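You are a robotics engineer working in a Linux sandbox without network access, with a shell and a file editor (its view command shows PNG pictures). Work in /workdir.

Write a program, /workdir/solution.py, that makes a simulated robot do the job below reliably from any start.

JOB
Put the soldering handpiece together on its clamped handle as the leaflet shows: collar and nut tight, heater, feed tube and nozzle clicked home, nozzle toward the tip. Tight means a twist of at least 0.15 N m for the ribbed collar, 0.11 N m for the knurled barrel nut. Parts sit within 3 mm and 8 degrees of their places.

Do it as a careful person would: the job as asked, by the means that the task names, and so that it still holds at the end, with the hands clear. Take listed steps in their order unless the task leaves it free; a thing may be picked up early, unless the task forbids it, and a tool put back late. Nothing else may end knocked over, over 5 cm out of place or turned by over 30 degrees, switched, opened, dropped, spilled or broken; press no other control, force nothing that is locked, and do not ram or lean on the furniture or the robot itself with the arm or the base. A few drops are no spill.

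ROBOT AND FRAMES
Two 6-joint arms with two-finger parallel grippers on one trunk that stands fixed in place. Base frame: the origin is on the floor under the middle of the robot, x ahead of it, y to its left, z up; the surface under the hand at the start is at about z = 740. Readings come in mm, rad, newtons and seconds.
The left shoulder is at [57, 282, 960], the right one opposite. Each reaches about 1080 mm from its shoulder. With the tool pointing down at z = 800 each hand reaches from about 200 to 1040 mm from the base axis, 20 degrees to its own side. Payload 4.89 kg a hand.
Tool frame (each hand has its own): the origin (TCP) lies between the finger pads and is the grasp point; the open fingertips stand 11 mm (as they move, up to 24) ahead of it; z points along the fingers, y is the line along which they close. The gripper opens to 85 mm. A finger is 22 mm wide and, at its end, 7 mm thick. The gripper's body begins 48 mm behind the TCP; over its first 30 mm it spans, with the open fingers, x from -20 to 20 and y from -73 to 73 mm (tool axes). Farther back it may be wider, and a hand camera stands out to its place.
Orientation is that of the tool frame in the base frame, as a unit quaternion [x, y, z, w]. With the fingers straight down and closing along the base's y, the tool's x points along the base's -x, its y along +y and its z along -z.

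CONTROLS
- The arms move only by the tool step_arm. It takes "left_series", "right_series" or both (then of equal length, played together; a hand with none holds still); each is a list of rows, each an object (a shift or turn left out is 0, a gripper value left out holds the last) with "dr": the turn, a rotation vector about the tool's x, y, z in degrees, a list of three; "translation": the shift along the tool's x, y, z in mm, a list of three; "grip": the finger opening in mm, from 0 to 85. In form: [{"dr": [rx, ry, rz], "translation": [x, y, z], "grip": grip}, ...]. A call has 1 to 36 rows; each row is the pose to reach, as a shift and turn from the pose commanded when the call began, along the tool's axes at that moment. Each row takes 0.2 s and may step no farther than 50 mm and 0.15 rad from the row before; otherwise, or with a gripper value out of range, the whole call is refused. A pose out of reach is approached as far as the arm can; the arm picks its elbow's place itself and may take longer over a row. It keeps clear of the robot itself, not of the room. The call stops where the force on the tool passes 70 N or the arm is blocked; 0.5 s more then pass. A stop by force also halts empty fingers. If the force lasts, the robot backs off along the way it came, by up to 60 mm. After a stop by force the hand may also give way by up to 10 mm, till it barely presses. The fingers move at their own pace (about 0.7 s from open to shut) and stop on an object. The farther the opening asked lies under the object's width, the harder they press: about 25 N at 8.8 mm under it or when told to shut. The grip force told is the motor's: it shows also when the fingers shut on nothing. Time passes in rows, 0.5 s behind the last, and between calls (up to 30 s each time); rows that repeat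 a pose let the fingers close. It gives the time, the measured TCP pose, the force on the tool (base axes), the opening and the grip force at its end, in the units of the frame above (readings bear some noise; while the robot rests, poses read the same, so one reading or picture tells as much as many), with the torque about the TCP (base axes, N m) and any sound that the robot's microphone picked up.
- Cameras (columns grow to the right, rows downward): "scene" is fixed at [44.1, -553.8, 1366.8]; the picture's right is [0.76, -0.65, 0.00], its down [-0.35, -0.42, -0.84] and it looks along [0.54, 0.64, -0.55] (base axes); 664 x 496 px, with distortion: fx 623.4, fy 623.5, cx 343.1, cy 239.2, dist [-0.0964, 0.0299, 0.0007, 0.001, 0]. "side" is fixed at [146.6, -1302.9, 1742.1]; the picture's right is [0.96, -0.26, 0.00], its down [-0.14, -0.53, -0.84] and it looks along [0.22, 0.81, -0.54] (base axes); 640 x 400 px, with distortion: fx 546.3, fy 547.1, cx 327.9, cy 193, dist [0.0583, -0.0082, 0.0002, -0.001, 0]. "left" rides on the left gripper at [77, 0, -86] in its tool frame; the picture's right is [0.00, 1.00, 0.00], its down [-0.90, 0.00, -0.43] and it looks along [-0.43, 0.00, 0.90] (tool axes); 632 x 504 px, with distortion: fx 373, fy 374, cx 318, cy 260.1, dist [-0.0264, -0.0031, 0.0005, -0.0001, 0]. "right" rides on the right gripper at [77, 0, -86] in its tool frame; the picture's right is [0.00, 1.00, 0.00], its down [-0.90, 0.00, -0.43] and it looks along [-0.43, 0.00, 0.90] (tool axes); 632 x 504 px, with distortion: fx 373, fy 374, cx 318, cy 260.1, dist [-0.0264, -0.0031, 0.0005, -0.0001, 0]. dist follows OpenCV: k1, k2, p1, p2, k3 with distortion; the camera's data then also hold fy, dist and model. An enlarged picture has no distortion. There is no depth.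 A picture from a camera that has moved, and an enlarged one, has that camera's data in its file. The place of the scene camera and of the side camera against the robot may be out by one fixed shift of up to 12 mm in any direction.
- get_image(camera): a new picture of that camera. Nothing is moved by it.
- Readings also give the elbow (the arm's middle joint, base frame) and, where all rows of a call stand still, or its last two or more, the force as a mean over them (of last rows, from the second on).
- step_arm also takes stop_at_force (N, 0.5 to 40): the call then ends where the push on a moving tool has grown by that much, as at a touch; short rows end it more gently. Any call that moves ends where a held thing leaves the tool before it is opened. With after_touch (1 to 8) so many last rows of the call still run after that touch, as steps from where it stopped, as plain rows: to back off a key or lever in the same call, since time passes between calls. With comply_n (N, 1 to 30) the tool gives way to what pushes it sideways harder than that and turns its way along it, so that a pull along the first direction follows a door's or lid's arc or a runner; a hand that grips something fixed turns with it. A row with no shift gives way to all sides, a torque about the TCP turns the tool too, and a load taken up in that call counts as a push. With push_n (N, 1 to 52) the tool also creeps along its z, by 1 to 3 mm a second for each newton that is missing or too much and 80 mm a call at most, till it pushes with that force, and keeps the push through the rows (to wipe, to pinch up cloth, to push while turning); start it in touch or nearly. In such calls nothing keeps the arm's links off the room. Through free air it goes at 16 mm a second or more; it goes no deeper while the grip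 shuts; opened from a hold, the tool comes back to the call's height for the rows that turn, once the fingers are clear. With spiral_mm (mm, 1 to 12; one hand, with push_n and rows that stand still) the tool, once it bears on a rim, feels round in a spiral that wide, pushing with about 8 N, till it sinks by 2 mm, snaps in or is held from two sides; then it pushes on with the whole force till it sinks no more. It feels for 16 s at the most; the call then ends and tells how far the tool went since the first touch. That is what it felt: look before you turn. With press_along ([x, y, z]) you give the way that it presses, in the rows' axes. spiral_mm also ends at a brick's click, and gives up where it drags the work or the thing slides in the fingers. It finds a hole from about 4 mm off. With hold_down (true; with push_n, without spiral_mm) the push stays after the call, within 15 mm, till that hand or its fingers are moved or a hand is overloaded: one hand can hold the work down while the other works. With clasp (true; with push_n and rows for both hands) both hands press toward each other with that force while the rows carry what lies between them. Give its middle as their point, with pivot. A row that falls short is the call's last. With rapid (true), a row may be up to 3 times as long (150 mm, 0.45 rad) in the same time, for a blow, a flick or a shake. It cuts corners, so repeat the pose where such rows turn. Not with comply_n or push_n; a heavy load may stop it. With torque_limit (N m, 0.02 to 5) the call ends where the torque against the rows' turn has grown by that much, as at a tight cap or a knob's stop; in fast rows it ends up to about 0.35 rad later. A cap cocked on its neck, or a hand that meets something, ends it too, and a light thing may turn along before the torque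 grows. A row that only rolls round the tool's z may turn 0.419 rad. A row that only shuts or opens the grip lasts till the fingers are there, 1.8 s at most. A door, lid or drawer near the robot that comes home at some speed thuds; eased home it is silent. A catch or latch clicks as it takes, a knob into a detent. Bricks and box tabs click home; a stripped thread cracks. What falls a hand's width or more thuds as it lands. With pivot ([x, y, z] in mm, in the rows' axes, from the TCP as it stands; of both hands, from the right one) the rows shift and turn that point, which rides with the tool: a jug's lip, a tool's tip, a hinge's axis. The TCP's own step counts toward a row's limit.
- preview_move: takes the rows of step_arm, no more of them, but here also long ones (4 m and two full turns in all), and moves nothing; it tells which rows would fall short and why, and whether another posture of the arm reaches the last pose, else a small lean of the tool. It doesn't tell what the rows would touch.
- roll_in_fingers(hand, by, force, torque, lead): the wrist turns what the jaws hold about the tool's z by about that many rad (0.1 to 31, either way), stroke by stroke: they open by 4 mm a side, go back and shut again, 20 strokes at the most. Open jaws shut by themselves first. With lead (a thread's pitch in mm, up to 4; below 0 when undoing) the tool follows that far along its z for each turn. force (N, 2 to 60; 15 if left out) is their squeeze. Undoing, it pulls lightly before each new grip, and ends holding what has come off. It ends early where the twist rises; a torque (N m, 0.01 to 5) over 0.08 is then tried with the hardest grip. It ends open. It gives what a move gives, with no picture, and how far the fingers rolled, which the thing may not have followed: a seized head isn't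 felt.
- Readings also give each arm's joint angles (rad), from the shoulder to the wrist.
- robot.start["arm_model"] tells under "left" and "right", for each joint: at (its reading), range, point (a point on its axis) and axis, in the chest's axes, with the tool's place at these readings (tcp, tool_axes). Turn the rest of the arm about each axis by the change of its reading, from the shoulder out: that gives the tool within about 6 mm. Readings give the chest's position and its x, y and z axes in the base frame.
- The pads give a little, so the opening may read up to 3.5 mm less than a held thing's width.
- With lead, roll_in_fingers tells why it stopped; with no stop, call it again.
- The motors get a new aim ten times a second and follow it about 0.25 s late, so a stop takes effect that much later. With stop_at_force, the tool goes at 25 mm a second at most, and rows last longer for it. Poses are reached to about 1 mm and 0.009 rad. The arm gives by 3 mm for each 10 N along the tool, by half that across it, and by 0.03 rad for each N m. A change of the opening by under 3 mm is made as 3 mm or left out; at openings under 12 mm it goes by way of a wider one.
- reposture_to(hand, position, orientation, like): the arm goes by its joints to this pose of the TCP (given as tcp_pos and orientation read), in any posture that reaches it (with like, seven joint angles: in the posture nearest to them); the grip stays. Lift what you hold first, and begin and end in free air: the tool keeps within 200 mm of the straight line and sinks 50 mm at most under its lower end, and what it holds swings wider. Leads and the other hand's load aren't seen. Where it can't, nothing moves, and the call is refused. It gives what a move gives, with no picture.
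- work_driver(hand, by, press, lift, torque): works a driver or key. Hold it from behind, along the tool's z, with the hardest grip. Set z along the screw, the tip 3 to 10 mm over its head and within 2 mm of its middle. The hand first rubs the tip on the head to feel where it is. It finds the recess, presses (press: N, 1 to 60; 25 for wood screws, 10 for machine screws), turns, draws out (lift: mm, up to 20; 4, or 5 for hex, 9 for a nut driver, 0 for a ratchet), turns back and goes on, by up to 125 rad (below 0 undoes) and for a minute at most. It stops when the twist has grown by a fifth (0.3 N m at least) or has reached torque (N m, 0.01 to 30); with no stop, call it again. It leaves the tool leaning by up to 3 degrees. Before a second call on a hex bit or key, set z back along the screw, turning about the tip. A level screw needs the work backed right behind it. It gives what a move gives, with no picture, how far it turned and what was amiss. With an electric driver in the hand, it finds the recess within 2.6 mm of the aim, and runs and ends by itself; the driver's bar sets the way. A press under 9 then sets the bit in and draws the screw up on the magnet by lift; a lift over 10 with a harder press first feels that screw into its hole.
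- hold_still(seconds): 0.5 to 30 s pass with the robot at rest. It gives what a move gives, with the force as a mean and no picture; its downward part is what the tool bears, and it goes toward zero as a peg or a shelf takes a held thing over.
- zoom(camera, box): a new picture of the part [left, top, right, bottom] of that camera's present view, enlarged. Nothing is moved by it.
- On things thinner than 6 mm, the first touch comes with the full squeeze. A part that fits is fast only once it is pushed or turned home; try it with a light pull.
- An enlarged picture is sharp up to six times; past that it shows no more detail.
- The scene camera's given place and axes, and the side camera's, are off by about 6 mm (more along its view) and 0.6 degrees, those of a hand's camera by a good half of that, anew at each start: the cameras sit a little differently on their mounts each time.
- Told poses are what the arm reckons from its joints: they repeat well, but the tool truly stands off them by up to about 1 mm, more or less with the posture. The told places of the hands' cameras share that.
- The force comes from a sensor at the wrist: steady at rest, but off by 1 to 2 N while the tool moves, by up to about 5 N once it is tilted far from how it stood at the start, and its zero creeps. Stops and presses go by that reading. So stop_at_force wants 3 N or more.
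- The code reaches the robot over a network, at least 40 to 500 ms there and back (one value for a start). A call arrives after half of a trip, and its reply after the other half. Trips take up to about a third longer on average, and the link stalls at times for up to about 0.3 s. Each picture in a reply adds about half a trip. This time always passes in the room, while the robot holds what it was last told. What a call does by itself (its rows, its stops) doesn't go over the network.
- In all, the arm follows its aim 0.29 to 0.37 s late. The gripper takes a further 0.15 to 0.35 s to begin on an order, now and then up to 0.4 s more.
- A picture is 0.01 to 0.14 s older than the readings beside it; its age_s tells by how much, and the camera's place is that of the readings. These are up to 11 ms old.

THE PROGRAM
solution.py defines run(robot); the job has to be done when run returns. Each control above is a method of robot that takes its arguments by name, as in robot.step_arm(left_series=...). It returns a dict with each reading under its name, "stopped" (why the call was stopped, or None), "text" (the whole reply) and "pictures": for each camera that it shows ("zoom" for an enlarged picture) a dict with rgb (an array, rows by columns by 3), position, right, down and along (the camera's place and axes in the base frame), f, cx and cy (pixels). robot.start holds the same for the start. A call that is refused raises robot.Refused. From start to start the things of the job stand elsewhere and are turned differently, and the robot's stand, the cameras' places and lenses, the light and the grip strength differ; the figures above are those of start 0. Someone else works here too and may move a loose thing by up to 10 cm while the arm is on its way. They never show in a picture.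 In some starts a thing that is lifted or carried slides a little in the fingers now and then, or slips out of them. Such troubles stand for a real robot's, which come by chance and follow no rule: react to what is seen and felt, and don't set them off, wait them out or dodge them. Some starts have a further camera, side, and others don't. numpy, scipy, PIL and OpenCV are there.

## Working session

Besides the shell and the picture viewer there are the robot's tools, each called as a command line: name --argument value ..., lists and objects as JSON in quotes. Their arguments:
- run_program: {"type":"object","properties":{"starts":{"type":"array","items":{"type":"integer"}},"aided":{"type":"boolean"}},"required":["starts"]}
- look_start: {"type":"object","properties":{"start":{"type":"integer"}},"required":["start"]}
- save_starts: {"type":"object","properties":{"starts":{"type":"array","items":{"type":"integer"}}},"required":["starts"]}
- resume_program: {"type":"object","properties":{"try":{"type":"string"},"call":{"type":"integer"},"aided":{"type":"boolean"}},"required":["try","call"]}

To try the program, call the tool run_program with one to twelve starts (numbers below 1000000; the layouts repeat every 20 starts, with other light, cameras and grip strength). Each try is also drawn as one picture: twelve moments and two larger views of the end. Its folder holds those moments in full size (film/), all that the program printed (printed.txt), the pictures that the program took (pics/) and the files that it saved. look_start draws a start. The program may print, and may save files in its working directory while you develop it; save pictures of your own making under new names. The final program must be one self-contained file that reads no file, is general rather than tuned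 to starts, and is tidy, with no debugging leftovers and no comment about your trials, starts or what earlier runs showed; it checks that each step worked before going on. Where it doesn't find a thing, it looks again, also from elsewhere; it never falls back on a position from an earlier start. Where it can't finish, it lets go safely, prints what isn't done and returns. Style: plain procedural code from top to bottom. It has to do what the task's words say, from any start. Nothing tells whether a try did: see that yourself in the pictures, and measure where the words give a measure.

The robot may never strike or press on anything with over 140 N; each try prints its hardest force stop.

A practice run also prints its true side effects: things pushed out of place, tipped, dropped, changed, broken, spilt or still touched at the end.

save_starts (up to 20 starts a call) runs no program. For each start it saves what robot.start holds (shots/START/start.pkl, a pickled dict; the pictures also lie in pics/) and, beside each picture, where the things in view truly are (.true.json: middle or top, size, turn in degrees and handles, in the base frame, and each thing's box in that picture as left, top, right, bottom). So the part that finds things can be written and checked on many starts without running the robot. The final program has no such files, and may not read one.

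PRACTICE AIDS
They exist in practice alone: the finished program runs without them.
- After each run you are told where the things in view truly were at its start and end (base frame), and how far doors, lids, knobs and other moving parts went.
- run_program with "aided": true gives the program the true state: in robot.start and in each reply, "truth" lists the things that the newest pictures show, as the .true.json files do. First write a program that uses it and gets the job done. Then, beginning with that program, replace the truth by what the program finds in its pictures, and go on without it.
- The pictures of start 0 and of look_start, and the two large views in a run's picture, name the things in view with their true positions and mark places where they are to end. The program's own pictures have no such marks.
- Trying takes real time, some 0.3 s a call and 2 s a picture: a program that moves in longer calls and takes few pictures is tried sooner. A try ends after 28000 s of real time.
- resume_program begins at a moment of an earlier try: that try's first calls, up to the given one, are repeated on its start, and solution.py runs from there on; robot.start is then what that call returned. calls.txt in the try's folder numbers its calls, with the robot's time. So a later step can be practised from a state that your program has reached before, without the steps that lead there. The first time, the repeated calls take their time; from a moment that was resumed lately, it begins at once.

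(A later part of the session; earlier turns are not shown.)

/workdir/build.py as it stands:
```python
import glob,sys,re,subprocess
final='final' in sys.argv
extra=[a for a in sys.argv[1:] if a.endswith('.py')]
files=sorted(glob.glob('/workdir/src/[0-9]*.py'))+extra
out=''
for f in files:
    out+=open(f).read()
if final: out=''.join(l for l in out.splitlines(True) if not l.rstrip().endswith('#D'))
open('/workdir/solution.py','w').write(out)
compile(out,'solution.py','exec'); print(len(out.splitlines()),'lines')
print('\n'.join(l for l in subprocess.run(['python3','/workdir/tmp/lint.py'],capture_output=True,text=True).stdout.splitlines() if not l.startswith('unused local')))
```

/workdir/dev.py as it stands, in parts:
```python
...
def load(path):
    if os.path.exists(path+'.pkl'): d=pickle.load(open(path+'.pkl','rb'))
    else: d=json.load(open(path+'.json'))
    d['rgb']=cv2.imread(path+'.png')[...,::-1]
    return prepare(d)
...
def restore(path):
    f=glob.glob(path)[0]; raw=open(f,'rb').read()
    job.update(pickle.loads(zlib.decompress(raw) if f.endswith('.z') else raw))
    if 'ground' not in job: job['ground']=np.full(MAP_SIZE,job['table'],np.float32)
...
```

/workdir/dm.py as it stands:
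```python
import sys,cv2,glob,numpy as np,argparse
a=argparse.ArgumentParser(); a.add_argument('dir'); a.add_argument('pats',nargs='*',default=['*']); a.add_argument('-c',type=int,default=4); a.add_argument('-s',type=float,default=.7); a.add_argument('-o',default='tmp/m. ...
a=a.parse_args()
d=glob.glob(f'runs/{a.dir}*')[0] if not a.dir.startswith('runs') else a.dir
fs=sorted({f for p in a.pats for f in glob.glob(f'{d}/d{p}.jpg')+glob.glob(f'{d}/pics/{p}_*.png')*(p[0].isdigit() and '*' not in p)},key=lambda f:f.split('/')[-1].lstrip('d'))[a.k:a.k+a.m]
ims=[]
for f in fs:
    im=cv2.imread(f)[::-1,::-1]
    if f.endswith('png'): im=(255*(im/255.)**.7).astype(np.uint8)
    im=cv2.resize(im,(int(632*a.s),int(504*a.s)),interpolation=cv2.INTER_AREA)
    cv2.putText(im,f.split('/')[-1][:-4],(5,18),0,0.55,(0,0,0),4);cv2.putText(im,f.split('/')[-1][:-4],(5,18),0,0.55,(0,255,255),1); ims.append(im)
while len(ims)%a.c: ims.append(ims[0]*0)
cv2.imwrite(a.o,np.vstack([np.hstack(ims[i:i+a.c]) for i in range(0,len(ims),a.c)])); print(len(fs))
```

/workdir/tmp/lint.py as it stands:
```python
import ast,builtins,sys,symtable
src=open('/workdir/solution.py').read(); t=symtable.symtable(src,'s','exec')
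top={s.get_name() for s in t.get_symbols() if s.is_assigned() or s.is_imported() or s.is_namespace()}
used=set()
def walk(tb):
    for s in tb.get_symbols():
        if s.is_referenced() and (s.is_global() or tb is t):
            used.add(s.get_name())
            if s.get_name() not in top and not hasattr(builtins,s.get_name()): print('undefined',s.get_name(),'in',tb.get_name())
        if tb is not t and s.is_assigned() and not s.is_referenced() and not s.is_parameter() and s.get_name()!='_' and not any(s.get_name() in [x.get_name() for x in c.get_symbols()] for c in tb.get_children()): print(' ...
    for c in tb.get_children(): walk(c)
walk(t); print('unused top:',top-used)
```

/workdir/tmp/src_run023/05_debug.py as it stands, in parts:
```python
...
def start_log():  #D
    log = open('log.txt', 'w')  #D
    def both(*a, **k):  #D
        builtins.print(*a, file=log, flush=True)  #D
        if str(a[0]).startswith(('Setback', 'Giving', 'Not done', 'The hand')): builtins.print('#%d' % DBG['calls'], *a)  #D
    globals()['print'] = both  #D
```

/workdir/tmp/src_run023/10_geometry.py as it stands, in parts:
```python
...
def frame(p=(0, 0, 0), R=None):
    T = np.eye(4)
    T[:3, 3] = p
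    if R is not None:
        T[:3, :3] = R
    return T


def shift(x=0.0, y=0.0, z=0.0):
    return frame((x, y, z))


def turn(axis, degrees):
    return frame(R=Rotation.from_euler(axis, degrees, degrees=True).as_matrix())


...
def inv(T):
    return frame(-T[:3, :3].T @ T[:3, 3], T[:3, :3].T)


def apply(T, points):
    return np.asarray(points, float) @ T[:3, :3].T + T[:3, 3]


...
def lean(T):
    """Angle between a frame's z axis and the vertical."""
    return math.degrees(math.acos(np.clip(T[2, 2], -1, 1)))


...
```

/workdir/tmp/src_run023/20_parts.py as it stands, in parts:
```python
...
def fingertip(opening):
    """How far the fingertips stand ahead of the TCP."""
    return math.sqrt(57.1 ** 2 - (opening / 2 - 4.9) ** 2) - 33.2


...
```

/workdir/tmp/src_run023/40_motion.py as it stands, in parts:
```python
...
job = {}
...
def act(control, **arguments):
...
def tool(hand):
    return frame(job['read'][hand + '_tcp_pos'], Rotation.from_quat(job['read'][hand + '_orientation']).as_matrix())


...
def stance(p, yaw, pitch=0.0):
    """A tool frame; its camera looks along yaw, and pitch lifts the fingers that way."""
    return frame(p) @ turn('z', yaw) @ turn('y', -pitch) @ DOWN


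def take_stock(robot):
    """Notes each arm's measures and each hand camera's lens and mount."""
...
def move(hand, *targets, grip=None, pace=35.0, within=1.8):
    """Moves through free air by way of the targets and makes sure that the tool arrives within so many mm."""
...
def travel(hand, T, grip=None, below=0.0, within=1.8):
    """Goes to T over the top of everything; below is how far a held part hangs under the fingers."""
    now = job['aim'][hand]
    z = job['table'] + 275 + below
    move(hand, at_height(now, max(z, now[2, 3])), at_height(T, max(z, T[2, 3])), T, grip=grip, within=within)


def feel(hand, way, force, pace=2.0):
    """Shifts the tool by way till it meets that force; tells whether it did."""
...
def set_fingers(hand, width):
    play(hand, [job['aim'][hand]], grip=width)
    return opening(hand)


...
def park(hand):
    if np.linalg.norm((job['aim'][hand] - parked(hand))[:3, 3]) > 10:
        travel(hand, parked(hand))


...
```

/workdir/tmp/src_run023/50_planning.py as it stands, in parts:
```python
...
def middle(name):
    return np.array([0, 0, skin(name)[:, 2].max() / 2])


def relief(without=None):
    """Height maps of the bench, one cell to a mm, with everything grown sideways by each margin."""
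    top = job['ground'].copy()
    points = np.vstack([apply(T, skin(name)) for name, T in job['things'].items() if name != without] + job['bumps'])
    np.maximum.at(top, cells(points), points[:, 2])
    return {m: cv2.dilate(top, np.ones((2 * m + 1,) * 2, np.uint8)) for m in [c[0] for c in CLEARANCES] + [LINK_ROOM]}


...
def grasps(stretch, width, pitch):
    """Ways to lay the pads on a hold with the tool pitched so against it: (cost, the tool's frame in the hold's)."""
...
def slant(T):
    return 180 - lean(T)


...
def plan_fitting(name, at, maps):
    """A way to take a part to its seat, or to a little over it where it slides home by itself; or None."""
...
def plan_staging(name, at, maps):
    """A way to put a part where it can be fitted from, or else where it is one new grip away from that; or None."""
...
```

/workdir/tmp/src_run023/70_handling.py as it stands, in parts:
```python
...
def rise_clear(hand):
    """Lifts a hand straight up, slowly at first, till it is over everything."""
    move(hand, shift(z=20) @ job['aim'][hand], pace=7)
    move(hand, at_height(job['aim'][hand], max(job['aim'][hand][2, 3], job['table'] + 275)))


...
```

```bash
cd /workdir && sed -n '599,690p' runs/023_start94/log.txt | grep -v "^   #" | cut -c1-150; ls runs/023_start94 | grep "d1[01].._round"; ./py dm.py runs/023_start95 '15*pick*' -c 1; cp tmp/m.png tmp/m1.png; ls runs/023_start95/d1[56]*
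```

```text
== snap setback_nozzle call 1021 t 2049.2 cpu 521
watch right ahead 40 theirs -54 azimuth 60 [0.47 0.63 0.73 1.15 1.42] 30
examine nozzle 0.00 [-0.55  0.49 -0.62] [ 0.   -0.01 -0.31 -0.75  0.44 -2.8 ] over -0.3
watch right ahead 40 theirs -54 azimuth 50 [0.47 0.63 0.73 1.15 1.42] 30
examine nozzle -0.01 [-0.61  0.81 -0.77] [-0.07 -0.09 -0.24 -0.01  0.12 -4.82] over -0.2
examine nozzle 0.02 [-0.65  0.72 -0.75] [  0.18   0.22   0.7   -0.51   0.44 -11.32] over 15.7
examine nozzle 0.01 [-0.58  0.75 -0.77] [ -0.01  -0.01  -0.54  -0.08  -0.01 -11.31] over 29.5
       nozzle [556.   256.   753.54] tilt 90 0.31 [ 0.08  0.05 -1.4   1.52  1.45 -0.23]
       nozzle [550.   266.   745.13] tilt 130 0.36 [-0.17 -0.47 -0.77  1.58  1.7  -0.31]
       nozzle [ 600.   -156.    744.69] tilt 120 0.38 [ 0.73  0.95  0.83 -0.22 -6.36 -0.62]
       nozzle [ 600.   -158.    744.69] tilt 120 0.40 [ 1.69 -0.28 -1.04 -2.38 -0.41  2.02]
       nozzle [ 508.   -184.    745.13] tilt 130 0.32 [ 0.35 -0.28  0.14 -1.05  2.68 -1.54]
       nozzle [ 506.   -188.    745.54] tilt 90 0.46 [-0.62  0.03 -0.8  -3.01 -1.02 -2.34]
       nozzle [ 506.   -188.    745.54] tilt 90 0.50 [-0.31  0.14 -0.55 -3.98 -3.81 -6.8 ]
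       nozzle [ 506.   -188.    745.54] tilt 90 0.50 [ 0.31 -0.97  0.33  3.6   1.94 -3.93]
       nozzle [ 634.   -154.    752.69] tilt 120 0.29 [-0.07  0.46 -0.29  2.9   0.06 -1.98]
       nozzle [ 528.   -180.    764.24] tilt 0 0.25 [-2.19 -0.26  0.14  0.   -0.   -0.22]
       nozzle [556.   258.   752.69] tilt 120 0.27 [ 0.31  1.7  -0.23  3.95  4.54  0.25]
       nozzle [ 521.24 -185.57  757.75] tilt 138 0.31 [ 0.93 -1.25 -2.25  0.33 -0.    0.33]
       nozzle [ 507.57 -180.1   744.69] tilt 120 0.31 [ 0.71  0.42 -0.56 -1.26  0.76  0.2 ]
       nozzle [ 506.31 -178.3   742.94] tilt 106 0.40 [-0.41 -0.38 -1.71 -1.29 -0.19 -0.31]
       nozzle [ 506.04 -184.3   755.11] tilt 64 0.37 [-0.21 -0.03 -0.6   5.17 -1.3  -3.03]
       nozzle [ 505.04 -176.63  748.3 ] tilt 85 0.26 [ 0.3  -0.72 -1.34 -0.58  0.44 -0.31]
       nozzle [ 507.84 -191.57  743.84] tilt 98 0.38 [-0.12  0.78 -0.56  3.62  0.16  0.19]
       nozzle [ 505.9  -178.67  742.99] tilt 74 0.09 [ 0.15 -0.29 -0.25 -1.5   0.48 -0.69]
       nozzle [ 603.02 -154.21  745.42] tilt 134 0.37 [-0.4   0.39 -0.03  1.84 -0.41  0.69]
       nozzle [ 602.62 -155.74  745.46] tilt 135 0.32 [ 0.39 -0.2  -0.14  0.18 -1.11  1.48]
       nozzle [ 602.82 -153.94  745.67] tilt 136 0.36 [-0.26 -0.36  0.23  0.84 -0.58  0.85]
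       nozzle [ 600.69 -154.88  746.85] tilt 127 0.28 [ 0.37 -0.41 -0.    0.28 -0.9  -0.76]
       nozzle [ 601.35 -182.28  745.03] tilt 121 0.30 [ 0.34 -0.36  0.99 -3.15 -0.    1.59]
       nozzle [ 602.75 -155.41  751.54] tilt 138 0.25 [-0.03  0.65 -0.24  0.81 -3.77  2.75]
       nozzle [ 602.62 -153.82  745.78] tilt 44 0.08 [ 0.23 -0.01 -0.14  0.52 -0.43 -2.44]
       nozzle [550.36 267.86 744.06] tilt 125 0.35 [ 0.18 -0.96 -1.47 -3.96  0.1   1.01]
       nozzle [551.83 267.53 744.02] tilt 123 0.30 [0.02 0.13 0.33 1.38 0.1  0.08]
       nozzle [557.96 259.86 747.53] tilt 128 0.25 [-0.53  0.74 -0.33  1.13  2.29 -0.72]
       nozzle [556.76 264.19 745.81] tilt 137 0.36 [1.19 0.67 0.19 0.65 0.97 0.67]
       nozzle [550.63 267.66 743.98] tilt 124 0.34 [ 0.07 -0.77 -1.32 -3.5  -0.03  0.98]
       nozzle [550.76 262.39 743.93] tilt 124 0.38 [ 0.66  0.01  0.47 -2.03  0.08  0.71]
       nozzle [551.42 262.4  744.45] tilt 56 0.11 [-0.04  0.47 -0.08  0.6   0.2  -5.12]
       nozzle [ 644.73 -150.88  745.94] tilt 139 0.28 [-0.43 -0.2   0.33 -0.37  1.41  0.8 ]
       nozzle [ 642.46 -156.41  744.76] tilt 130 0.29 [-0.09 -0.34  0.26  1.03 -0.44  0.15]
       nozzle [ 643.   -172.28  744.86] tilt 129 0.31 [ 0.44  0.81  1.    0.06 -2.92  1.1 ]
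       nozzle [ 646.93 -155.74  748.3 ] tilt 134 0.27 [-0.16  0.04  0.15 -0.09 -1.97 -0.97]
       nozzle [ 642.66 -156.08  744.65] tilt 130 0.30 [ 0.   -0.04  0.67  0.29  0.97  0.03]
       nozzle [ 642.   -149.41  745.65] tilt 127 0.29 [-0.83  0.07  0.9   0.4  -1.46  0.15]
       nozzle [ 643.44 -171.47  745.12] tilt 51 0.07 [ 0.14 -0.02  0.11 -1.04  1.   -0.67]
       nozzle [ 510.07 -179.    745.04] tilt 124 0.36 [ 0.59 -0.52 -1.12 -2.33  0.06 -1.3 ]
       nozzle [ 521.41 -183.73  753.46] tilt 130 0.30 [-0.28 -1.21 -0.76  0.14 -0.1  -0.73]
       nozzle [ 510.41 -179.2   745.2 ] tilt 126 0.35 [ 0.75 -0.47 -1.01 -1.83  0.29 -0.35]
       nozzle [ 504.47 -177.    745.02] tilt 92 0.30 [ 0.88  0.13 -1.14 -1.83  0.31 -0.28]
       nozzle [ 508.01 -190.33  747.83] tilt 84 0.22 [-0.07  0.37 -0.79  0.52  0.57  0.17]
       nozzle [ 521.74 -185.26  757.24] tilt 139 0.26 [ 0.35  0.22  0.07  0.72 -0.24  0.33]
       nozzle [ 510.67 -179.51  745.06] tilt 55 0.03 [ 0.12 -0.34 -0.15 -2.06  0.79 -3.03]
       nozzle [556.   256.   753.54] tilt 90 0.32 [ 0.95  0.48 -1.8  -0.45  1.73  0.7 ]
       nozzle [550.   266.   745.13] tilt 130 0.39 [ 0.02 -0.08 -0.28  1.4   2.4  -0.48]
       nozzle [ 600.   -156.    744.69] tilt 120 0.42 [-0.    0.6   0.83 -4.5  -0.77  0.56]
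       nozzle [ 508.   -184.    745.13] tilt 130 0.43 [ 0.03 -0.17 -0.2  -3.18  2.1  -1.54]
       nozzle [ 508.   -184.    745.13] tilt 130 0.32 [-0.04  0.08  0.64 -4.   -1.71 -2.44]
       nozzle [ 508.   -184.    745.13] tilt 130 0.39 [ 0.31 -0.33  0.68 -1.36 -0.56 -0.45]
       nozzle [ 600.   -156.    745.54] tilt 90 0.36 [-0.05  0.02  0.82 -1.43  2.95  0.59]
       nozzle [554.   260.   772.24] tilt 0 0.30 [-0.31 -0.    0.04 -0.    0.   -0.99]
       nozzle [556.   256.   772.24] tilt 0 0.24 [ 0.34  0.35 -0.44  0.    0.    2.64]
       nozzle [ 504.   -184.    744.69] tilt 120 0.29 [ 1.03 -0.92 -1.67 -0.56  1.5   1.73]
       nozzle [612.   266.   745.13] tilt 130 0.39 [ 1.27  0.45 -1.89  3.28 -2.57 -0.5 ]
       nozzle [604.6  265.18 746.16] tilt 139 0.35 [-1.2  -0.07  0.84 -3.89 -0.49  1.03]
       nozzle [606.27 259.18 751.36] tilt 131 0.22 [ 0.07 -0.74 -0.68 -3.33 -1.22  1.93]
       nozzle [609.47 262.78 744.06] tilt 123 0.35 [ 0.65  0.27 -1.31 -1.81 -1.53  0.05]
       nozzle [604.87 265.51 746.1 ] tilt 139 0.36 [-1.1  -0.61  0.17 -4.79  0.59  3.02]
       nozzle [604.94 262.31 745.85] tilt 125 0.27 [-0.36 -0.74 -0.31 -0.89 -0.58  0.44]
       nozzle [603.67 266.98 750.61] tilt 143 0.29 [ 0.34  0.    0.8   2.52 -1.22 -2.17]
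       nozzle [603.77 264.9  746.23] tilt 40 0.01 [ 0.41 -0.19 -0.18 -0.67  0.26  2.75]
       nozzle [558.   266.   745.13] tilt 130 0.43 [ 0.38  0.83 -0.   -1.17 -0.34 -0.53]
       nozzle [558.   266.   745.13] tilt 130 0.42 [-0.18 -0.19  0.79  8.36  1.63 -4.96]
       nozzle [558.   266.   745.13] tilt 130 0.42 [-0.09  0.71  0.18 -9.1   1.23  4.51]
       nozzle [ 600.   -156.    744.69] tilt 120 0.44 [ 0.35  0.45  0.36 -3.43 -2.31  1.39]
       nozzle [ 600.   -156.    744.69] tilt 120 0.45 [ 0.73  0.11 -0.96  2.05  3.27 -1.95]
       nozzle [ 600.   -156.    744.69] tilt 120 0.40 [-0.79  0.34  0.08 -5.71 -5.27  3.45]
       nozzle [556.   256.   753.54] tilt 90 0.31 [ 1.19  0.59 -1.68 -0.46  1.27  0.17]
       nozzle [ 508.   -184.    745.13] tilt 130 0.43 [ 0.03 -0.08 -0.92 -2.9   1.7  -1.82]
       nozzle [ 508.   -184.    745.13] tilt 130 0.34 [-0.18  0.22  0.86 -3.3  -1.26 -2.2 ]
       nozzle [ 508.   -184.    745.13] tilt 130 0.40 [ 0.23 -0.    0.46 -1.72 -1.08 -0.3 ]
       nozzle [ 600.   -156.    744.69] tilt 120 0.38 [ 0.83  0.86  0.39 -1.42 -5.91 -1.28]
       nozzle [546.   264.   753.13] tilt 130 0.41 [ 1.05  1.08 -2.1   0.89  2.34 -0.51]
       nozzle [554.   260.   772.24] tilt 0 0.30 [-0.45 -0.17 -0.01 -0.    0.   -1.06]
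       nozzle [554.   266.   764.24] tilt 0 0.27 [ 0.81  0.38 -0.17 -0.   -0.   -4.59]
       nozzle [ 492.   -188.    744.69] tilt 120 0.30 [ 0.8   0.42  0.98  1.3  -0.91 -0.58]
truth nozzle [504.0, -184.0, 745.0] 70 12.0
Setback: the nozzle is not to be seen.
== snap setback_nozzle call 1169 t 2403.2 cpu 680
watch right ahead 40 theirs -54 azimuth 60 [0.47 0.63 0.73 1.15 1.42] 30
examine nozzle 0.06 [-0.8   0.7  -0.48] [ 0.12  0.18 -0.18 -0.31  0.2   6.05] over -0.2
watch right ahead 40 theirs -54 azimuth 50 [0.47 0.63 0.73 1.15 1.42] 30
d1077_round.jpg
d1079_round.jpg
d1081_round.jpg
d1084_round.jpg
d1086_round.jpg
d1088_round.jpg
d1091_round.jpg
d1093_round.jpg
d1095_round.jpg
d1098_round.jpg
d1100_round.jpg
d1102_round.jpg
d1105_round.jpg
d1107_round.jpg
d1109_round.jpg
d1136_round.jpg
d1138_round.jpg
d1140_round.jpg
1
runs/023_start95/d151_round.jpg
runs/023_start95/d153_round.jpg
runs/023_start95/d156_pick.jpg
```

```bash
cd /workdir && ./py dm.py runs/023_start94 '1077*' '1079*' '1081*' -c 3; cp tmp/m.png tmp/m2.png; ./py dm.py runs/023_start95 '151*' '153*' '156*' -c 3; cp tmp/m.png tmp/m1.png
```

```text
3
3
```

View /workdir/tmp/m2.png

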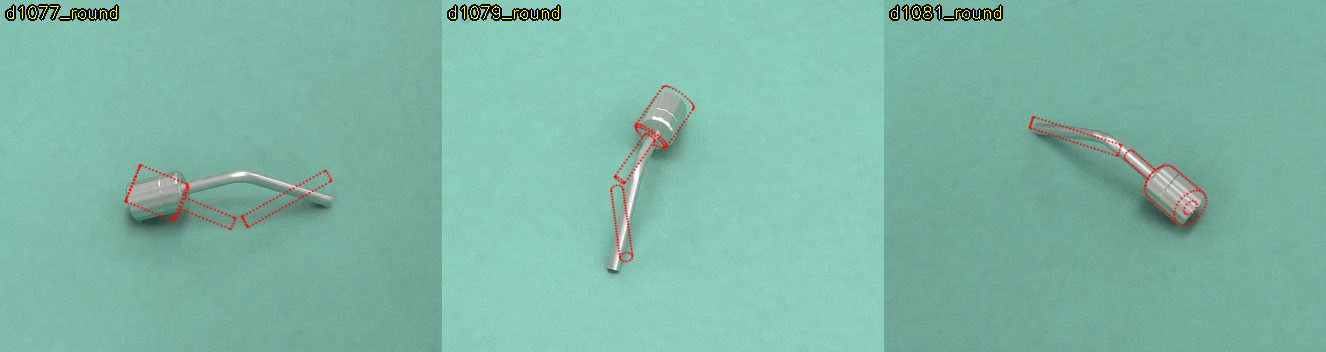

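View /workdir/tmp/m1.png

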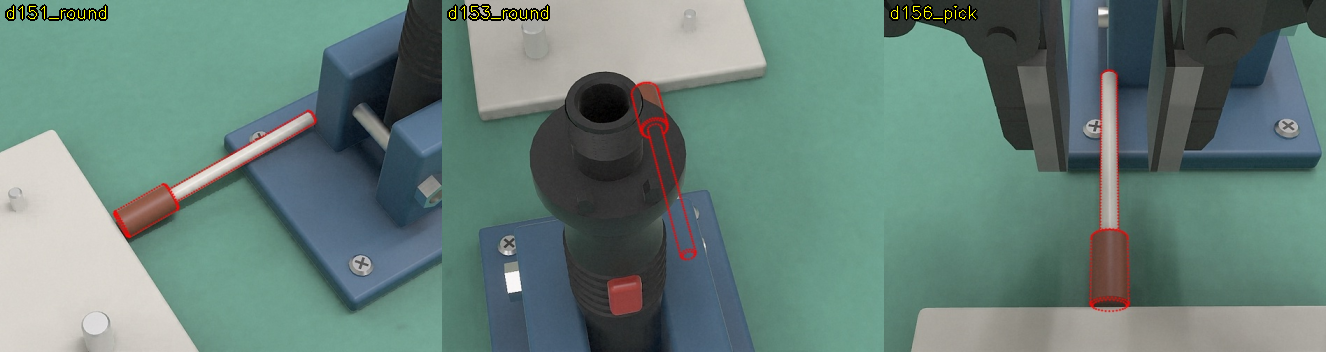

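```bash
cd /workdir && cat tmp/p7.py | head -30; cat > tmp/q1.py <<'E'
exec(open('/workdir/dev.py').read())
restore('runs/023_start95/s092*')
job.setdefault('failures',[])
name='heater'
T=frame((587.12,94.75,749.83))@turn('z',-90)@turn('y',83)@frame(-middle(name))
print(apply(T,[(0,0,0),(0,0,78)]))
job['things'][name]=T
maps=relief(name)
g=maps[2]-job['table']
for y in range(50,160,5): print(y,g[587-200-30:587-200+31:5,y+600].round())
w=plan_fitting(name,T,maps) or plan_staging(name,T,maps)
print(w['cost'],w['hand'],inv(w['grasp'])[:3,3],slant(w['start']@w['grasp']),slant(w['goal']@w['grasp']),lean(w['goal']))
for c,G in grasps((22,46),5,90)[:30]: print('%.2f'%c,inv(G)[:3,3])
E
./py tmp/q1.py; grep -n "^way\|Setback" runs/023_start95/log.txt | cut -c1-150
```

```text
exec(open('/workdir/dev.py').read())
import time
for d in sorted(glob.glob('runs/021_start*')):
    restore(d+'/s*_surveyed*'); job['failures']=[]; out=[]; t=time.time()
    for name in PARTS:
        at,maps=job['things'][name],relief(name)
        w=plan_fitting(name,at,maps); k='' if w else '*'
        w=w or plan_staging(name,at,maps)
        out.append(f"{name[:4]}{k} {w['hand'][0]}{w['cost']:.1f}" if w else name+' NONE')
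        job['things'][name]=seat(name); job['loose'].remove(name)
    print(d[-2:],' '.join(out),'%.0fs'%(time.time()-t),flush=True)
[[587.12 133.46 745.08]
 [587.12  56.04 754.58]]
50 [36. 36. 36. 47. 47. 47. 47.  8.  8.  8.  0.  0.  0.]
55 [ 8.  8.  8. 47. 47. 47. 47.  8.  8.  8.  0.  0.  0.]
60 [8. 8. 8. 8. 8. 8. 8. 8. 8. 8. 0. 0. 0.]
65 [8. 8. 8. 8. 8. 8. 8. 8. 8. 8. 0. 0. 0.]
70 [ 8.  8.  8.  8.  8.  8. 10. 10.  8.  8.  0.  0.  0.]
75 [ 8.  8.  8.  8.  8.  8. 10. 10.  8.  8.  0.  0.  0.]
80 [ 8.  8.  8.  8.  8.  8. 10. 10.  8.  8.  0.  0.  0.]
85 [8. 8. 8. 8. 8. 8. 8. 8. 8. 8. 0. 0. 0.]
90 [0. 0. 0. 0. 0. 0. 0. 0. 0. 0. 0. 0. 0.]
95 [0. 0. 0. 0. 0. 0. 0. 0. 0. 0. 0. 0. 0.]
100 [0. 0. 0. 0. 0. 0. 0. 0. 0. 0. 0. 0. 0.]
105 [0. 0. 0. 0. 0. 0. 0. 0. 0. 0. 0. 0. 0.]
110 [0. 0. 0. 0. 0. 0. 0. 0. 0. 0. 0. 0. 0.]
115 [0. 0. 0. 0. 0. 0. 0. 0. 0. 0. 0. 0. 0.]
120 [0. 0. 0. 0. 0. 0. 0. 0. 0. 0. 0. 0. 0.]
125 [0. 0. 0. 0. 0. 0. 0. 0. 0. 0. 0. 0. 0.]
130 [0. 0. 0. 0. 0. 0. 0. 0. 0. 0. 0. 0. 0.]
135 [8. 8. 8. 8. 8. 8. 8. 8. 8. 8. 8. 8. 8.]
140 [8. 8. 8. 8. 8. 8. 8. 8. 8. 8. 8. 8. 8.]
145 [8. 8. 8. 8. 8. 8. 8. 8. 8. 8. 8. 8. 8.]
150 [8. 8. 8. 8. 8. 8. 8. 8. 8. 8. 8. 8. 8.]
155 [8. 8. 8. 8. 8. 8. 8. 8. 8. 8. 8. 8. 8.]
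2.41850596344325 left [34.    0.   23.35] 6.999999999999972 1.499999999999801 91.5
0.00 [34.    0.   15.35]
0.00 [31.    0.   15.35]
0.00 [37.    0.   15.35]
0.01 [34.    0.   16.85]
0.01 [31.    0.   16.85]
0.01 [37.    0.   16.85]
0.03 [34.    0.   13.85]
0.03 [31.    0.   13.85]
0.03 [28.    0.   15.35]
0.03 [37.    0.   13.85]
0.03 [40.    0.   15.35]
0.03 [28.    0.   16.85]
0.04 [40.    0.   16.85]
0.04 [34.    0.   18.35]
0.04 [31.    0.   18.35]
0.04 [37.    0.   18.35]
0.05 [28.    0.   13.85]
0.06 [40.    0.   13.85]
0.07 [28.    0.   18.35]
0.07 [26.    0.   15.35]
0.07 [40.    0.   18.35]
0.08 [26.    0.   16.85]
0.08 [42.    0.   15.35]
0.08 [42.    0.   16.85]
0.09 [34.    0.   12.35]
0.09 [31.    0.   12.35]
0.09 [37.    0.   12.35]
0.10 [26.    0.   13.85]
0.10 [42.    0.   13.85]
0.11 [34.    0.   19.85]
66:way heater fit left 0.0 slant 0 0 [ 0.    0.   53.85] 19 19 over 0 spin 0
72:Setback: the heater was let go for practice.
112:way heater stage left 2.4 slant 7 1 [34.    0.   23.35] 19 19 over -110 spin 0
118:Setback: the fingers missed the heater.
185:way heater stage left 2.8 slant 7 1 [34.    0.   23.35] 16 19 over -110 spin 0
194:Setback: the fingers missed the heater.
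260:way heater stage left 2.8 slant 7 1 [34.    0.   23.35] 16 19 over -110 spin 0
268:Setback: the fingers missed the heater.
334:way heater stage left 2.7 slant 7 1 [34.    0.   23.35] 16 19 over -110 spin 0
343:Setback: the fingers missed the heater.
```

```bash
cd /workdir && for s in 91 93 97 100; do echo == $s; grep -n "dropped\|truth\|Setback\|snap setback\|^found" runs/023_start$s/log.txt | grep -B3 -A1 -m1 "no room" | cut -c1-120; ls runs/023_start$s | grep round | tail -3 | tr '\n' ' '; done; ./py dm.py runs/023_start91 $(ls runs/023_start91 | grep round | tail -3 | cut -c2-) -c 3; cp tmp/m.png tmp/ma.png;  ./py dm.py runs/023_start93 $(ls runs/023_start93 | grep round | tail -3| cut -c2-) -c 3; cp tmp/m.png tmp/mb.png; ./py dm.py runs/023_start97 $(ls runs/023_start97 | grep round | tail -3| cut -c2-) -c 3; cp tmp/m.png tmp/mc.png; ./py dm.py runs/023_start100 $(ls runs/023_start100 | grep round | tail -3| cut -c2-) -c 3; cp tmp/m.png tmp/md.png; ./py -c "
import cv2,numpy as np
cv2.imwrite('tmp/m.png',np.vstack([cv2.resize(cv2.imread('tmp/m%s.png'%k),(1200,318)) for k in 'abcd']))"
```

```text
== 91
514:== snap setback_nozzle call 819 t 1726.0 cpu 312
543:found nozzle 0.69 [ 698.95 -102.04  746.2 ] tilt 98
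544:truth nozzle [691.0, -103.0, 744.0] 97 14.0
545:Setback: there is no room to take the nozzle.
546:== snap setback_nozzle call 888 t 1862.7 cpu 462
d947_round.jpg d949_round.jpg d951_round.jpg == 93
236:found nozzle 0.76 [ 623.47 -161.22  771.24] tilt 0
253:found collar 0.82 [560.53 -45.53 752.05] tilt 110
254:truth collar [561.0, -46.0, 753.0] 110 154.0
255:Setback: there is no room to take the collar.
256:== snap setback_collar call 399 t 682.7 cpu 261
d594_round.jpg d596_round.jpg d598_round.jpg == 97
122:found nozzle 0.73 [ 624.3  -162.27  771.18] tilt 0
147:found bracket 0.64 [595.09  98.89 751.73] tilt 90
148:truth bracket [587.0, 107.0, 749.0] 90 133.0
149:Setback: there is no room to take the bracket.
150:== snap setback_bracket call 202 t 368.8 cpu 171
d392_round.jpg d394_round.jpg d396_round.jpg == 100
306:found nozzle 0.71 [ 624.47 -160.7   772.32] tilt 0
325:found collar 0.78 [743.37 -93.46 752.87] tilt 100
326:truth collar [743.0, -93.0, 753.0] 100 -167.0
327:Setback: there is no room to take the collar.
328:== snap setback_collar call 460 t 783.6 cpu 313
d665_round.jpg d667_round.jpg d669_round.jpg Traceback (most recent call last):
  File "/workdir/dm.py", line 13, in <module>
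    cv2.imwrite(a.o,np.vstack([np.hstack(ims[i:i+a.c]) for i in range(0,len(ims),a.c)])); print(len(fs))
                    ~~~~~~~~~^^^^^^^^^^^^^^^^^^^^^^^^^^^^^^^^^^^^^^^^^^^^^^^^^^^^^^^^^^
    return _nx.concatenate(arrs, 0, dtype=dtype, casting=casting)
           ~~~~~~~~~~~~~~~^^^^^^^^^^^^^^^^^^^^^^^^^^^^^^^^^^^^^^^
ValueError: need at least one array to concatenate
Traceback (most recent call last):
  File "/workdir/dm.py", line 13, in <module>
    cv2.imwrite(a.o,np.vstack([np.hstack(ims[i:i+a.c]) for i in range(0,len(ims),a.c)])); print(len(fs))
                    ~~~~~~~~~^^^^^^^^^^^^^^^^^^^^^^^^^^^^^^^^^^^^^^^^^^^^^^^^^^^^^^^^^^
ValueError: need at least one array to concatenate
Traceback (most recent call last):
  File "/workdir/dm.py", line 13, in <module>
    cv2.imwrite(a.o,np.vstack([np.hstack(ims[i:i+a.c]) for i in range(0,len(ims),a.c)])); print(len(fs))
                    ~~~~~~~~~^^^^^^^^^^^^^^^^^^^^^^^^^^^^^^^^^^^^^^^^^^^^^^^^^^^^^^^^^^
ValueError: need at least one array to concatenate
Traceback (most recent call last):
  File "/workdir/dm.py", line 13, in <module>
    cv2.imwrite(a.o,np.vstack([np.hstack(ims[i:i+a.c]) for i in range(0,len(ims),a.c)])); print(len(fs))
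                    ~~~~~~~~~^^^^^^^^^^^^^^^^^^^^^^^^^^^^^^^^^^^^^^^^^^^^^^^^^^^^^^^^^^
ValueError: need at least one array to concatenate
```

View /workdir/tmp/m.png

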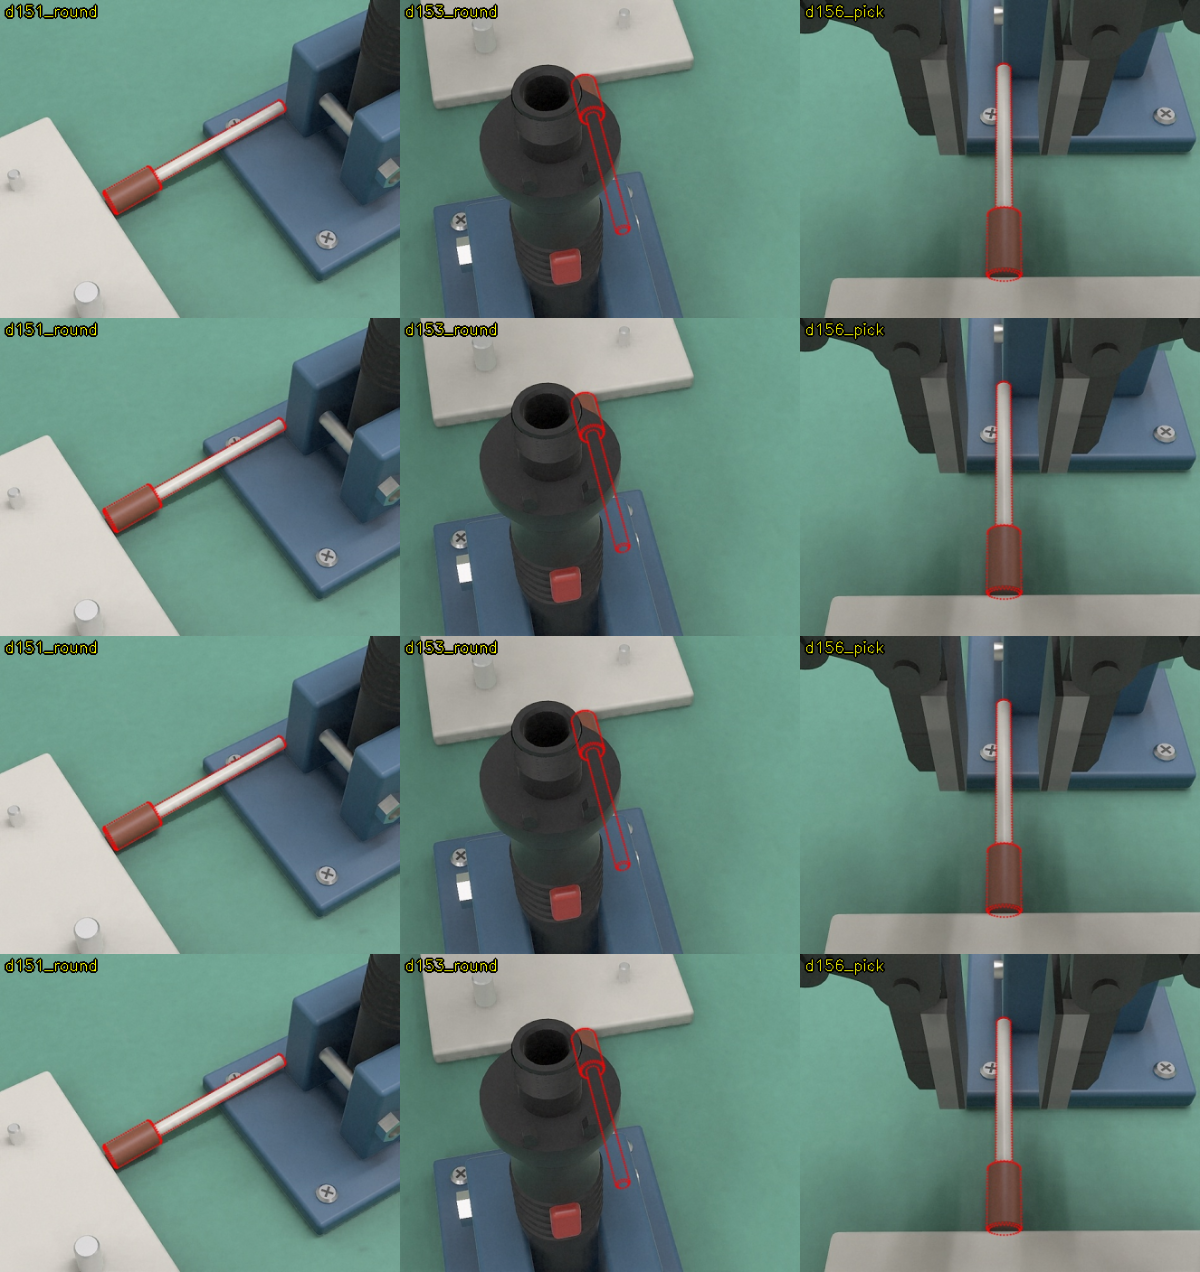

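```bash
cd /workdir && ./py dm.py runs/023_start91 '947*' '949*' '951*' -c 3 -o tmp/ma.png;  ./py dm.py runs/023_start93 '594*' '596*' '598*' -c 3 -o tmp/mb.png; ./py dm.py runs/023_start97 '392*' '394*' '396*' -c 3 -o tmp/mc.png; ./py dm.py runs/023_start100 '665*' '667*' '669*' -c 3 -o tmp/md.png; ./py -c "
import cv2,numpy as np
cv2.imwrite('tmp/m.png',np.vstack([cv2.resize(cv2.imread('tmp/m%s.png'%k),(1110,294)) for k in 'abcd']))"
```

```text
3
3
3
3
```

View /workdir/tmp/m.png

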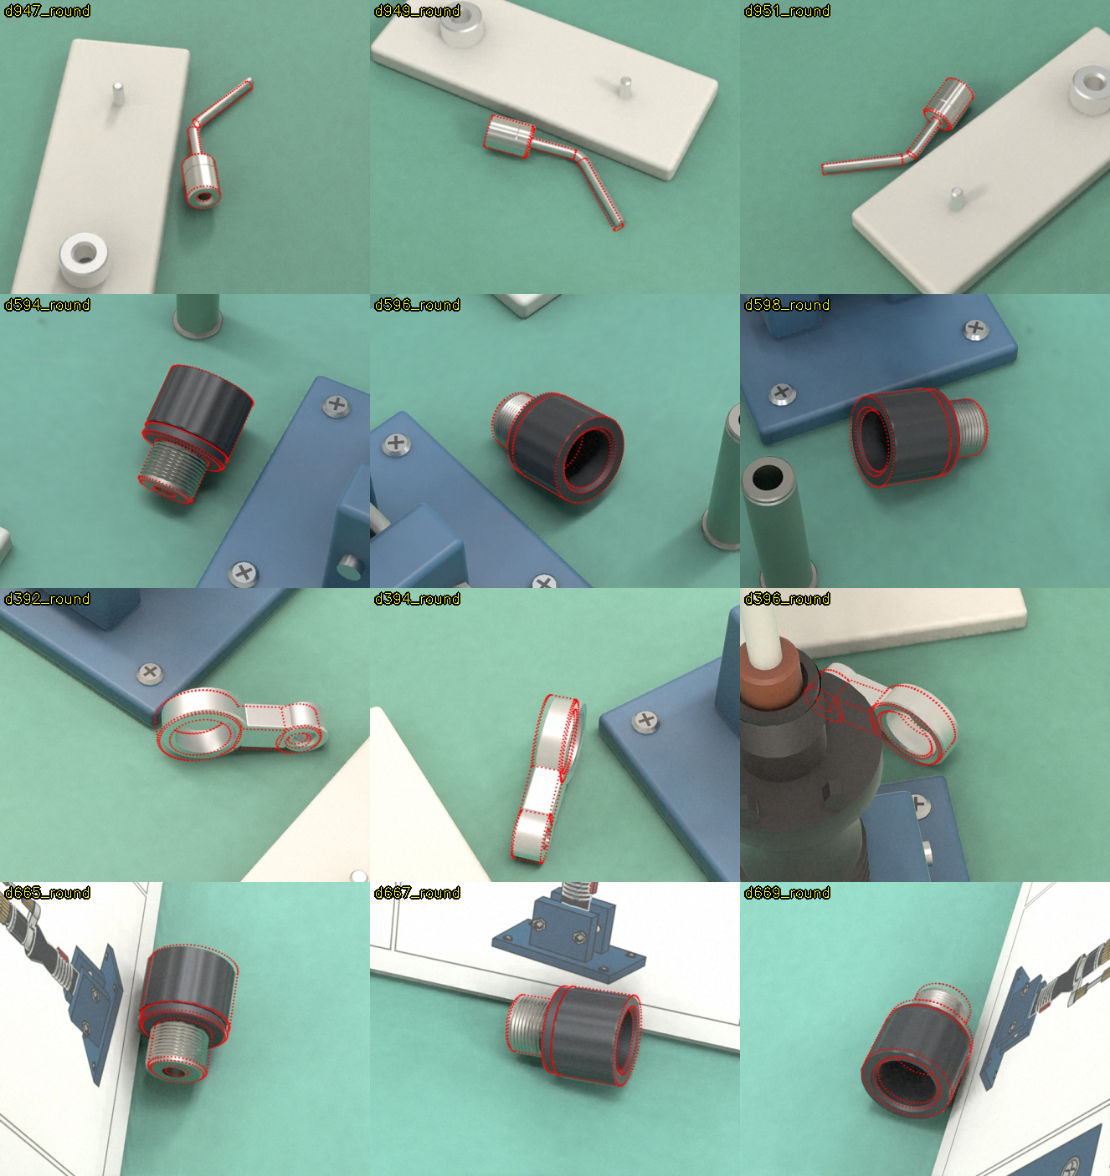

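```bash
cd /workdir && ./py - <<'E'
import json
for t in json.load(open('shots/0/pics/000_scene.true.json')) if __import__('os').path.exists('shots/0/pics/000_scene.true.json') else []: print(t)
E
ls shots/0 shots/0/pics | head -20
```

```text
time_s
things
shots/0:
pics
start.pkl

shots/0/pics:
000_left.json
000_left.png
000_left.true.json
000_right.json
000_right.png
000_right.true.json
000_scene.json
000_scene.png
000_scene.true.json
000_side.json
000_side.png
000_side.true.json
```

```bash
cd /workdir && ./py - <<'E'
import json
for t in json.load(open('shots/0/pics/000_scene.true.json'))['things']: print({k:v for k,v in t.items() if k!='box'})
E
```

```text
{'name': 'feed bracket', 'centre': [477.0, -17.0, 744.0], 'size': [46.0, 23.0, 8.0], 'yaw': 106.0, 'tilt': 0, 'foot_top_z': [740.0, 748.0]}
{'name': 'brass spacer', 'centre': [559.0, -130.0, 747.0], 'size': [9.0, 9.0, 15.0], 'yaw': -82.0, 'tilt': 0, 'foot_top_z': [740.0, 755.0]}
{'name': 'soldering tip', 'centre': [550.0, 240.0, 776.0], 'size': [9.0, 9.0, 57.0], 'yaw': 90.0, 'tilt': 0, 'foot_top_z': [748.0, 805.0]}
{'name': 'steel barrel', 'centre': [590.0, 185.0, 773.0], 'size': [15.0, 15.0, 50.0], 'yaw': -31.0, 'tilt': 0, 'foot_top_z': [748.0, 798.0]}
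{'name': 'ceramic heater', 'centre': [610.0, 240.0, 787.0], 'size': [10.0, 10.0, 78.0], 'yaw': -90.0, 'tilt': 0, 'foot_top_z': [748.0, 826.0]}
{'name': 'ribbed collar', 'centre': [633.0, -17.0, 753.0], 'size': [25.0, 25.0, 32.0], 'yaw': -8.0, 'tilt': 110, 'foot_top_z': [733.0, 773.0]}
{'name': 'knurled barrel nut', 'centre': [418.0, -128.0, 747.0], 'size': [23.0, 23.0, 15.0], 'yaw': -124.0, 'tilt': 0, 'foot_top_z': [740.0, 755.0]}
{'name': 'feed tube', 'centre': [625.0, -100.0, 780.0], 'size': [10.0, 10.0, 64.0], 'yaw': -90.0, 'tilt': 0, 'foot_top_z': [748.0, 812.0]}
{'name': 'bent nozzle', 'centre': [616.0, -160.0, 772.0], 'size': [27.0, 10.0, 49.0], 'yaw': 0.0, 'tilt': 0, 'foot_top_z': [748.0, 797.0]}
{'name': 'orange-banded potentiometer', 'centre': [529.0, -313.0, 761.0], 'size': [24.0, 50.0, 32.0], 'yaw': -90.0, 'tilt': 0, 'foot_top_z': [745.0, 778.0]}
{'name': 'orange-sleeved lead', 'centre': [637.0, -313.0, 760.0], 'corners': [[554.0, -313.0, 776.0], [554.0, -313.0, 776.0], [719.0, -317.0, 745.0], [719.0, -317.0, 745.0]], 'top_z': 777.0}
{'name': 'blue-banded potentiometer', 'centre': [529.0, -359.0, 761.0], 'size': [24.0, 50.0, 32.0], 'yaw': -90.0, 'tilt': 0, 'foot_top_z': [745.0, 778.0]}
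{'name': 'blue-sleeved lead', 'centre': [637.0, -359.0, 760.0], 'corners': [[554.0, -359.0, 776.0], [554.0, -359.0, 776.0], [719.0, -354.0, 745.0], [719.0, -354.0, 745.0]], 'top_z': 777.0}
{'name': 'purple-banded potentiometer', 'centre': [529.0, -405.0, 761.0], 'size': [24.0, 50.0, 32.0], 'yaw': -90.0, 'tilt': 0, 'foot_top_z': [745.0, 778.0]}
{'name': 'purple-sleeved lead', 'centre': [637.0, -405.0, 760.0], 'corners': [[554.0, -405.0, 776.0], [554.0, -405.0, 776.0], [719.0, -408.0, 745.0], [719.0, -408.0, 745.0]], 'top_z': 777.0}
{'name': 'three-way plug', 'centre': [740.0, -317.0, 745.0], 'size': [15.0, 10.0, 25.0], 'yaw': -90.0, 'tilt': 90, 'foot_top_z': [740.0, 751.0]}
```

```bash
cd /workdir && cat > tmp/x7.py <<'E'


def tell(tag, key):
    r = act('get_image', camera='scene')
    for t in r['truth']:
        if key in t['name']:
            print('Setback', tag, t['name'], t['centre'], t['tilt'], t['yaw'])
            return t


def pull(hand, key, way, yaw, force, off=(0, 0, 0), height=None, pitch=0):
    t = tell('before', key)
    top = np.array([*t['centre'][:2], height or t['foot_top_z'][1]]) + off
    T = stance(top + (0, 0, 8), yaw, pitch) @ shift(z=-fingertip(0))
    travel(hand, shift(z=10) @ T, grip=0)
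    feel(hand, (0, 0, -26), force, pace=1.5)
    print('Setback touch', tool(hand)[2, 3] - fingertip(0), job['read'][hand + '_contact_force'])
    s = feel(hand, way, 10, pace=2)
    print('Setback drawn', s, job['read'][hand + '_contact_force'])
    rise_clear(hand)
    tell('after', key)


def run(robot):
    take_stock(robot)
    start_log()
    park('left')
    hand = 'right'
    pull(hand, 'bracket', (-30, 0, 0), 0, 3)
    pull(hand, 'bracket', (-30, 0, 0), 0, 6)
    # lay the nozzle and the tube on the mat
    for key, p, w, to in (('nozzle', (625, -160, 753), 10, (470, -110)), ('tube', (625, -100, 793), 10, (480, -200))):
        T = stance(p, 0) @ shift(z=-fingertip(w))
        if key == 'nozzle': T = stance(p, 90) @ shift(z=-fingertip(w)) @ turn('z', 90)
        travel(hand, T, grip=22)
        set_fingers(hand, 0)
        move(hand, shift(z=40) @ T, pace=10)
        U = stance((*to, 757 if key == 'nozzle' else 782), 0, 40) @ shift(z=-fingertip(w))
        travel(hand, U)
        set_fingers(hand, 40)
        rise_clear(hand)
    for key in ('nozzle', 'tube'):
        for way in ((0, 30, 0), (-30, 0, 0)):
            pull(hand, key, way, 0, 3, height=750)
    pull(hand, 'collar', (30, 0, 0), 90, 3, height=767)
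    pull(hand, 'collar', (0, -25, 0), 90, 3, height=767)
E
python3 build.py tmp/x7.py
```

```text
1903 lines
unused top: {'run'}
```

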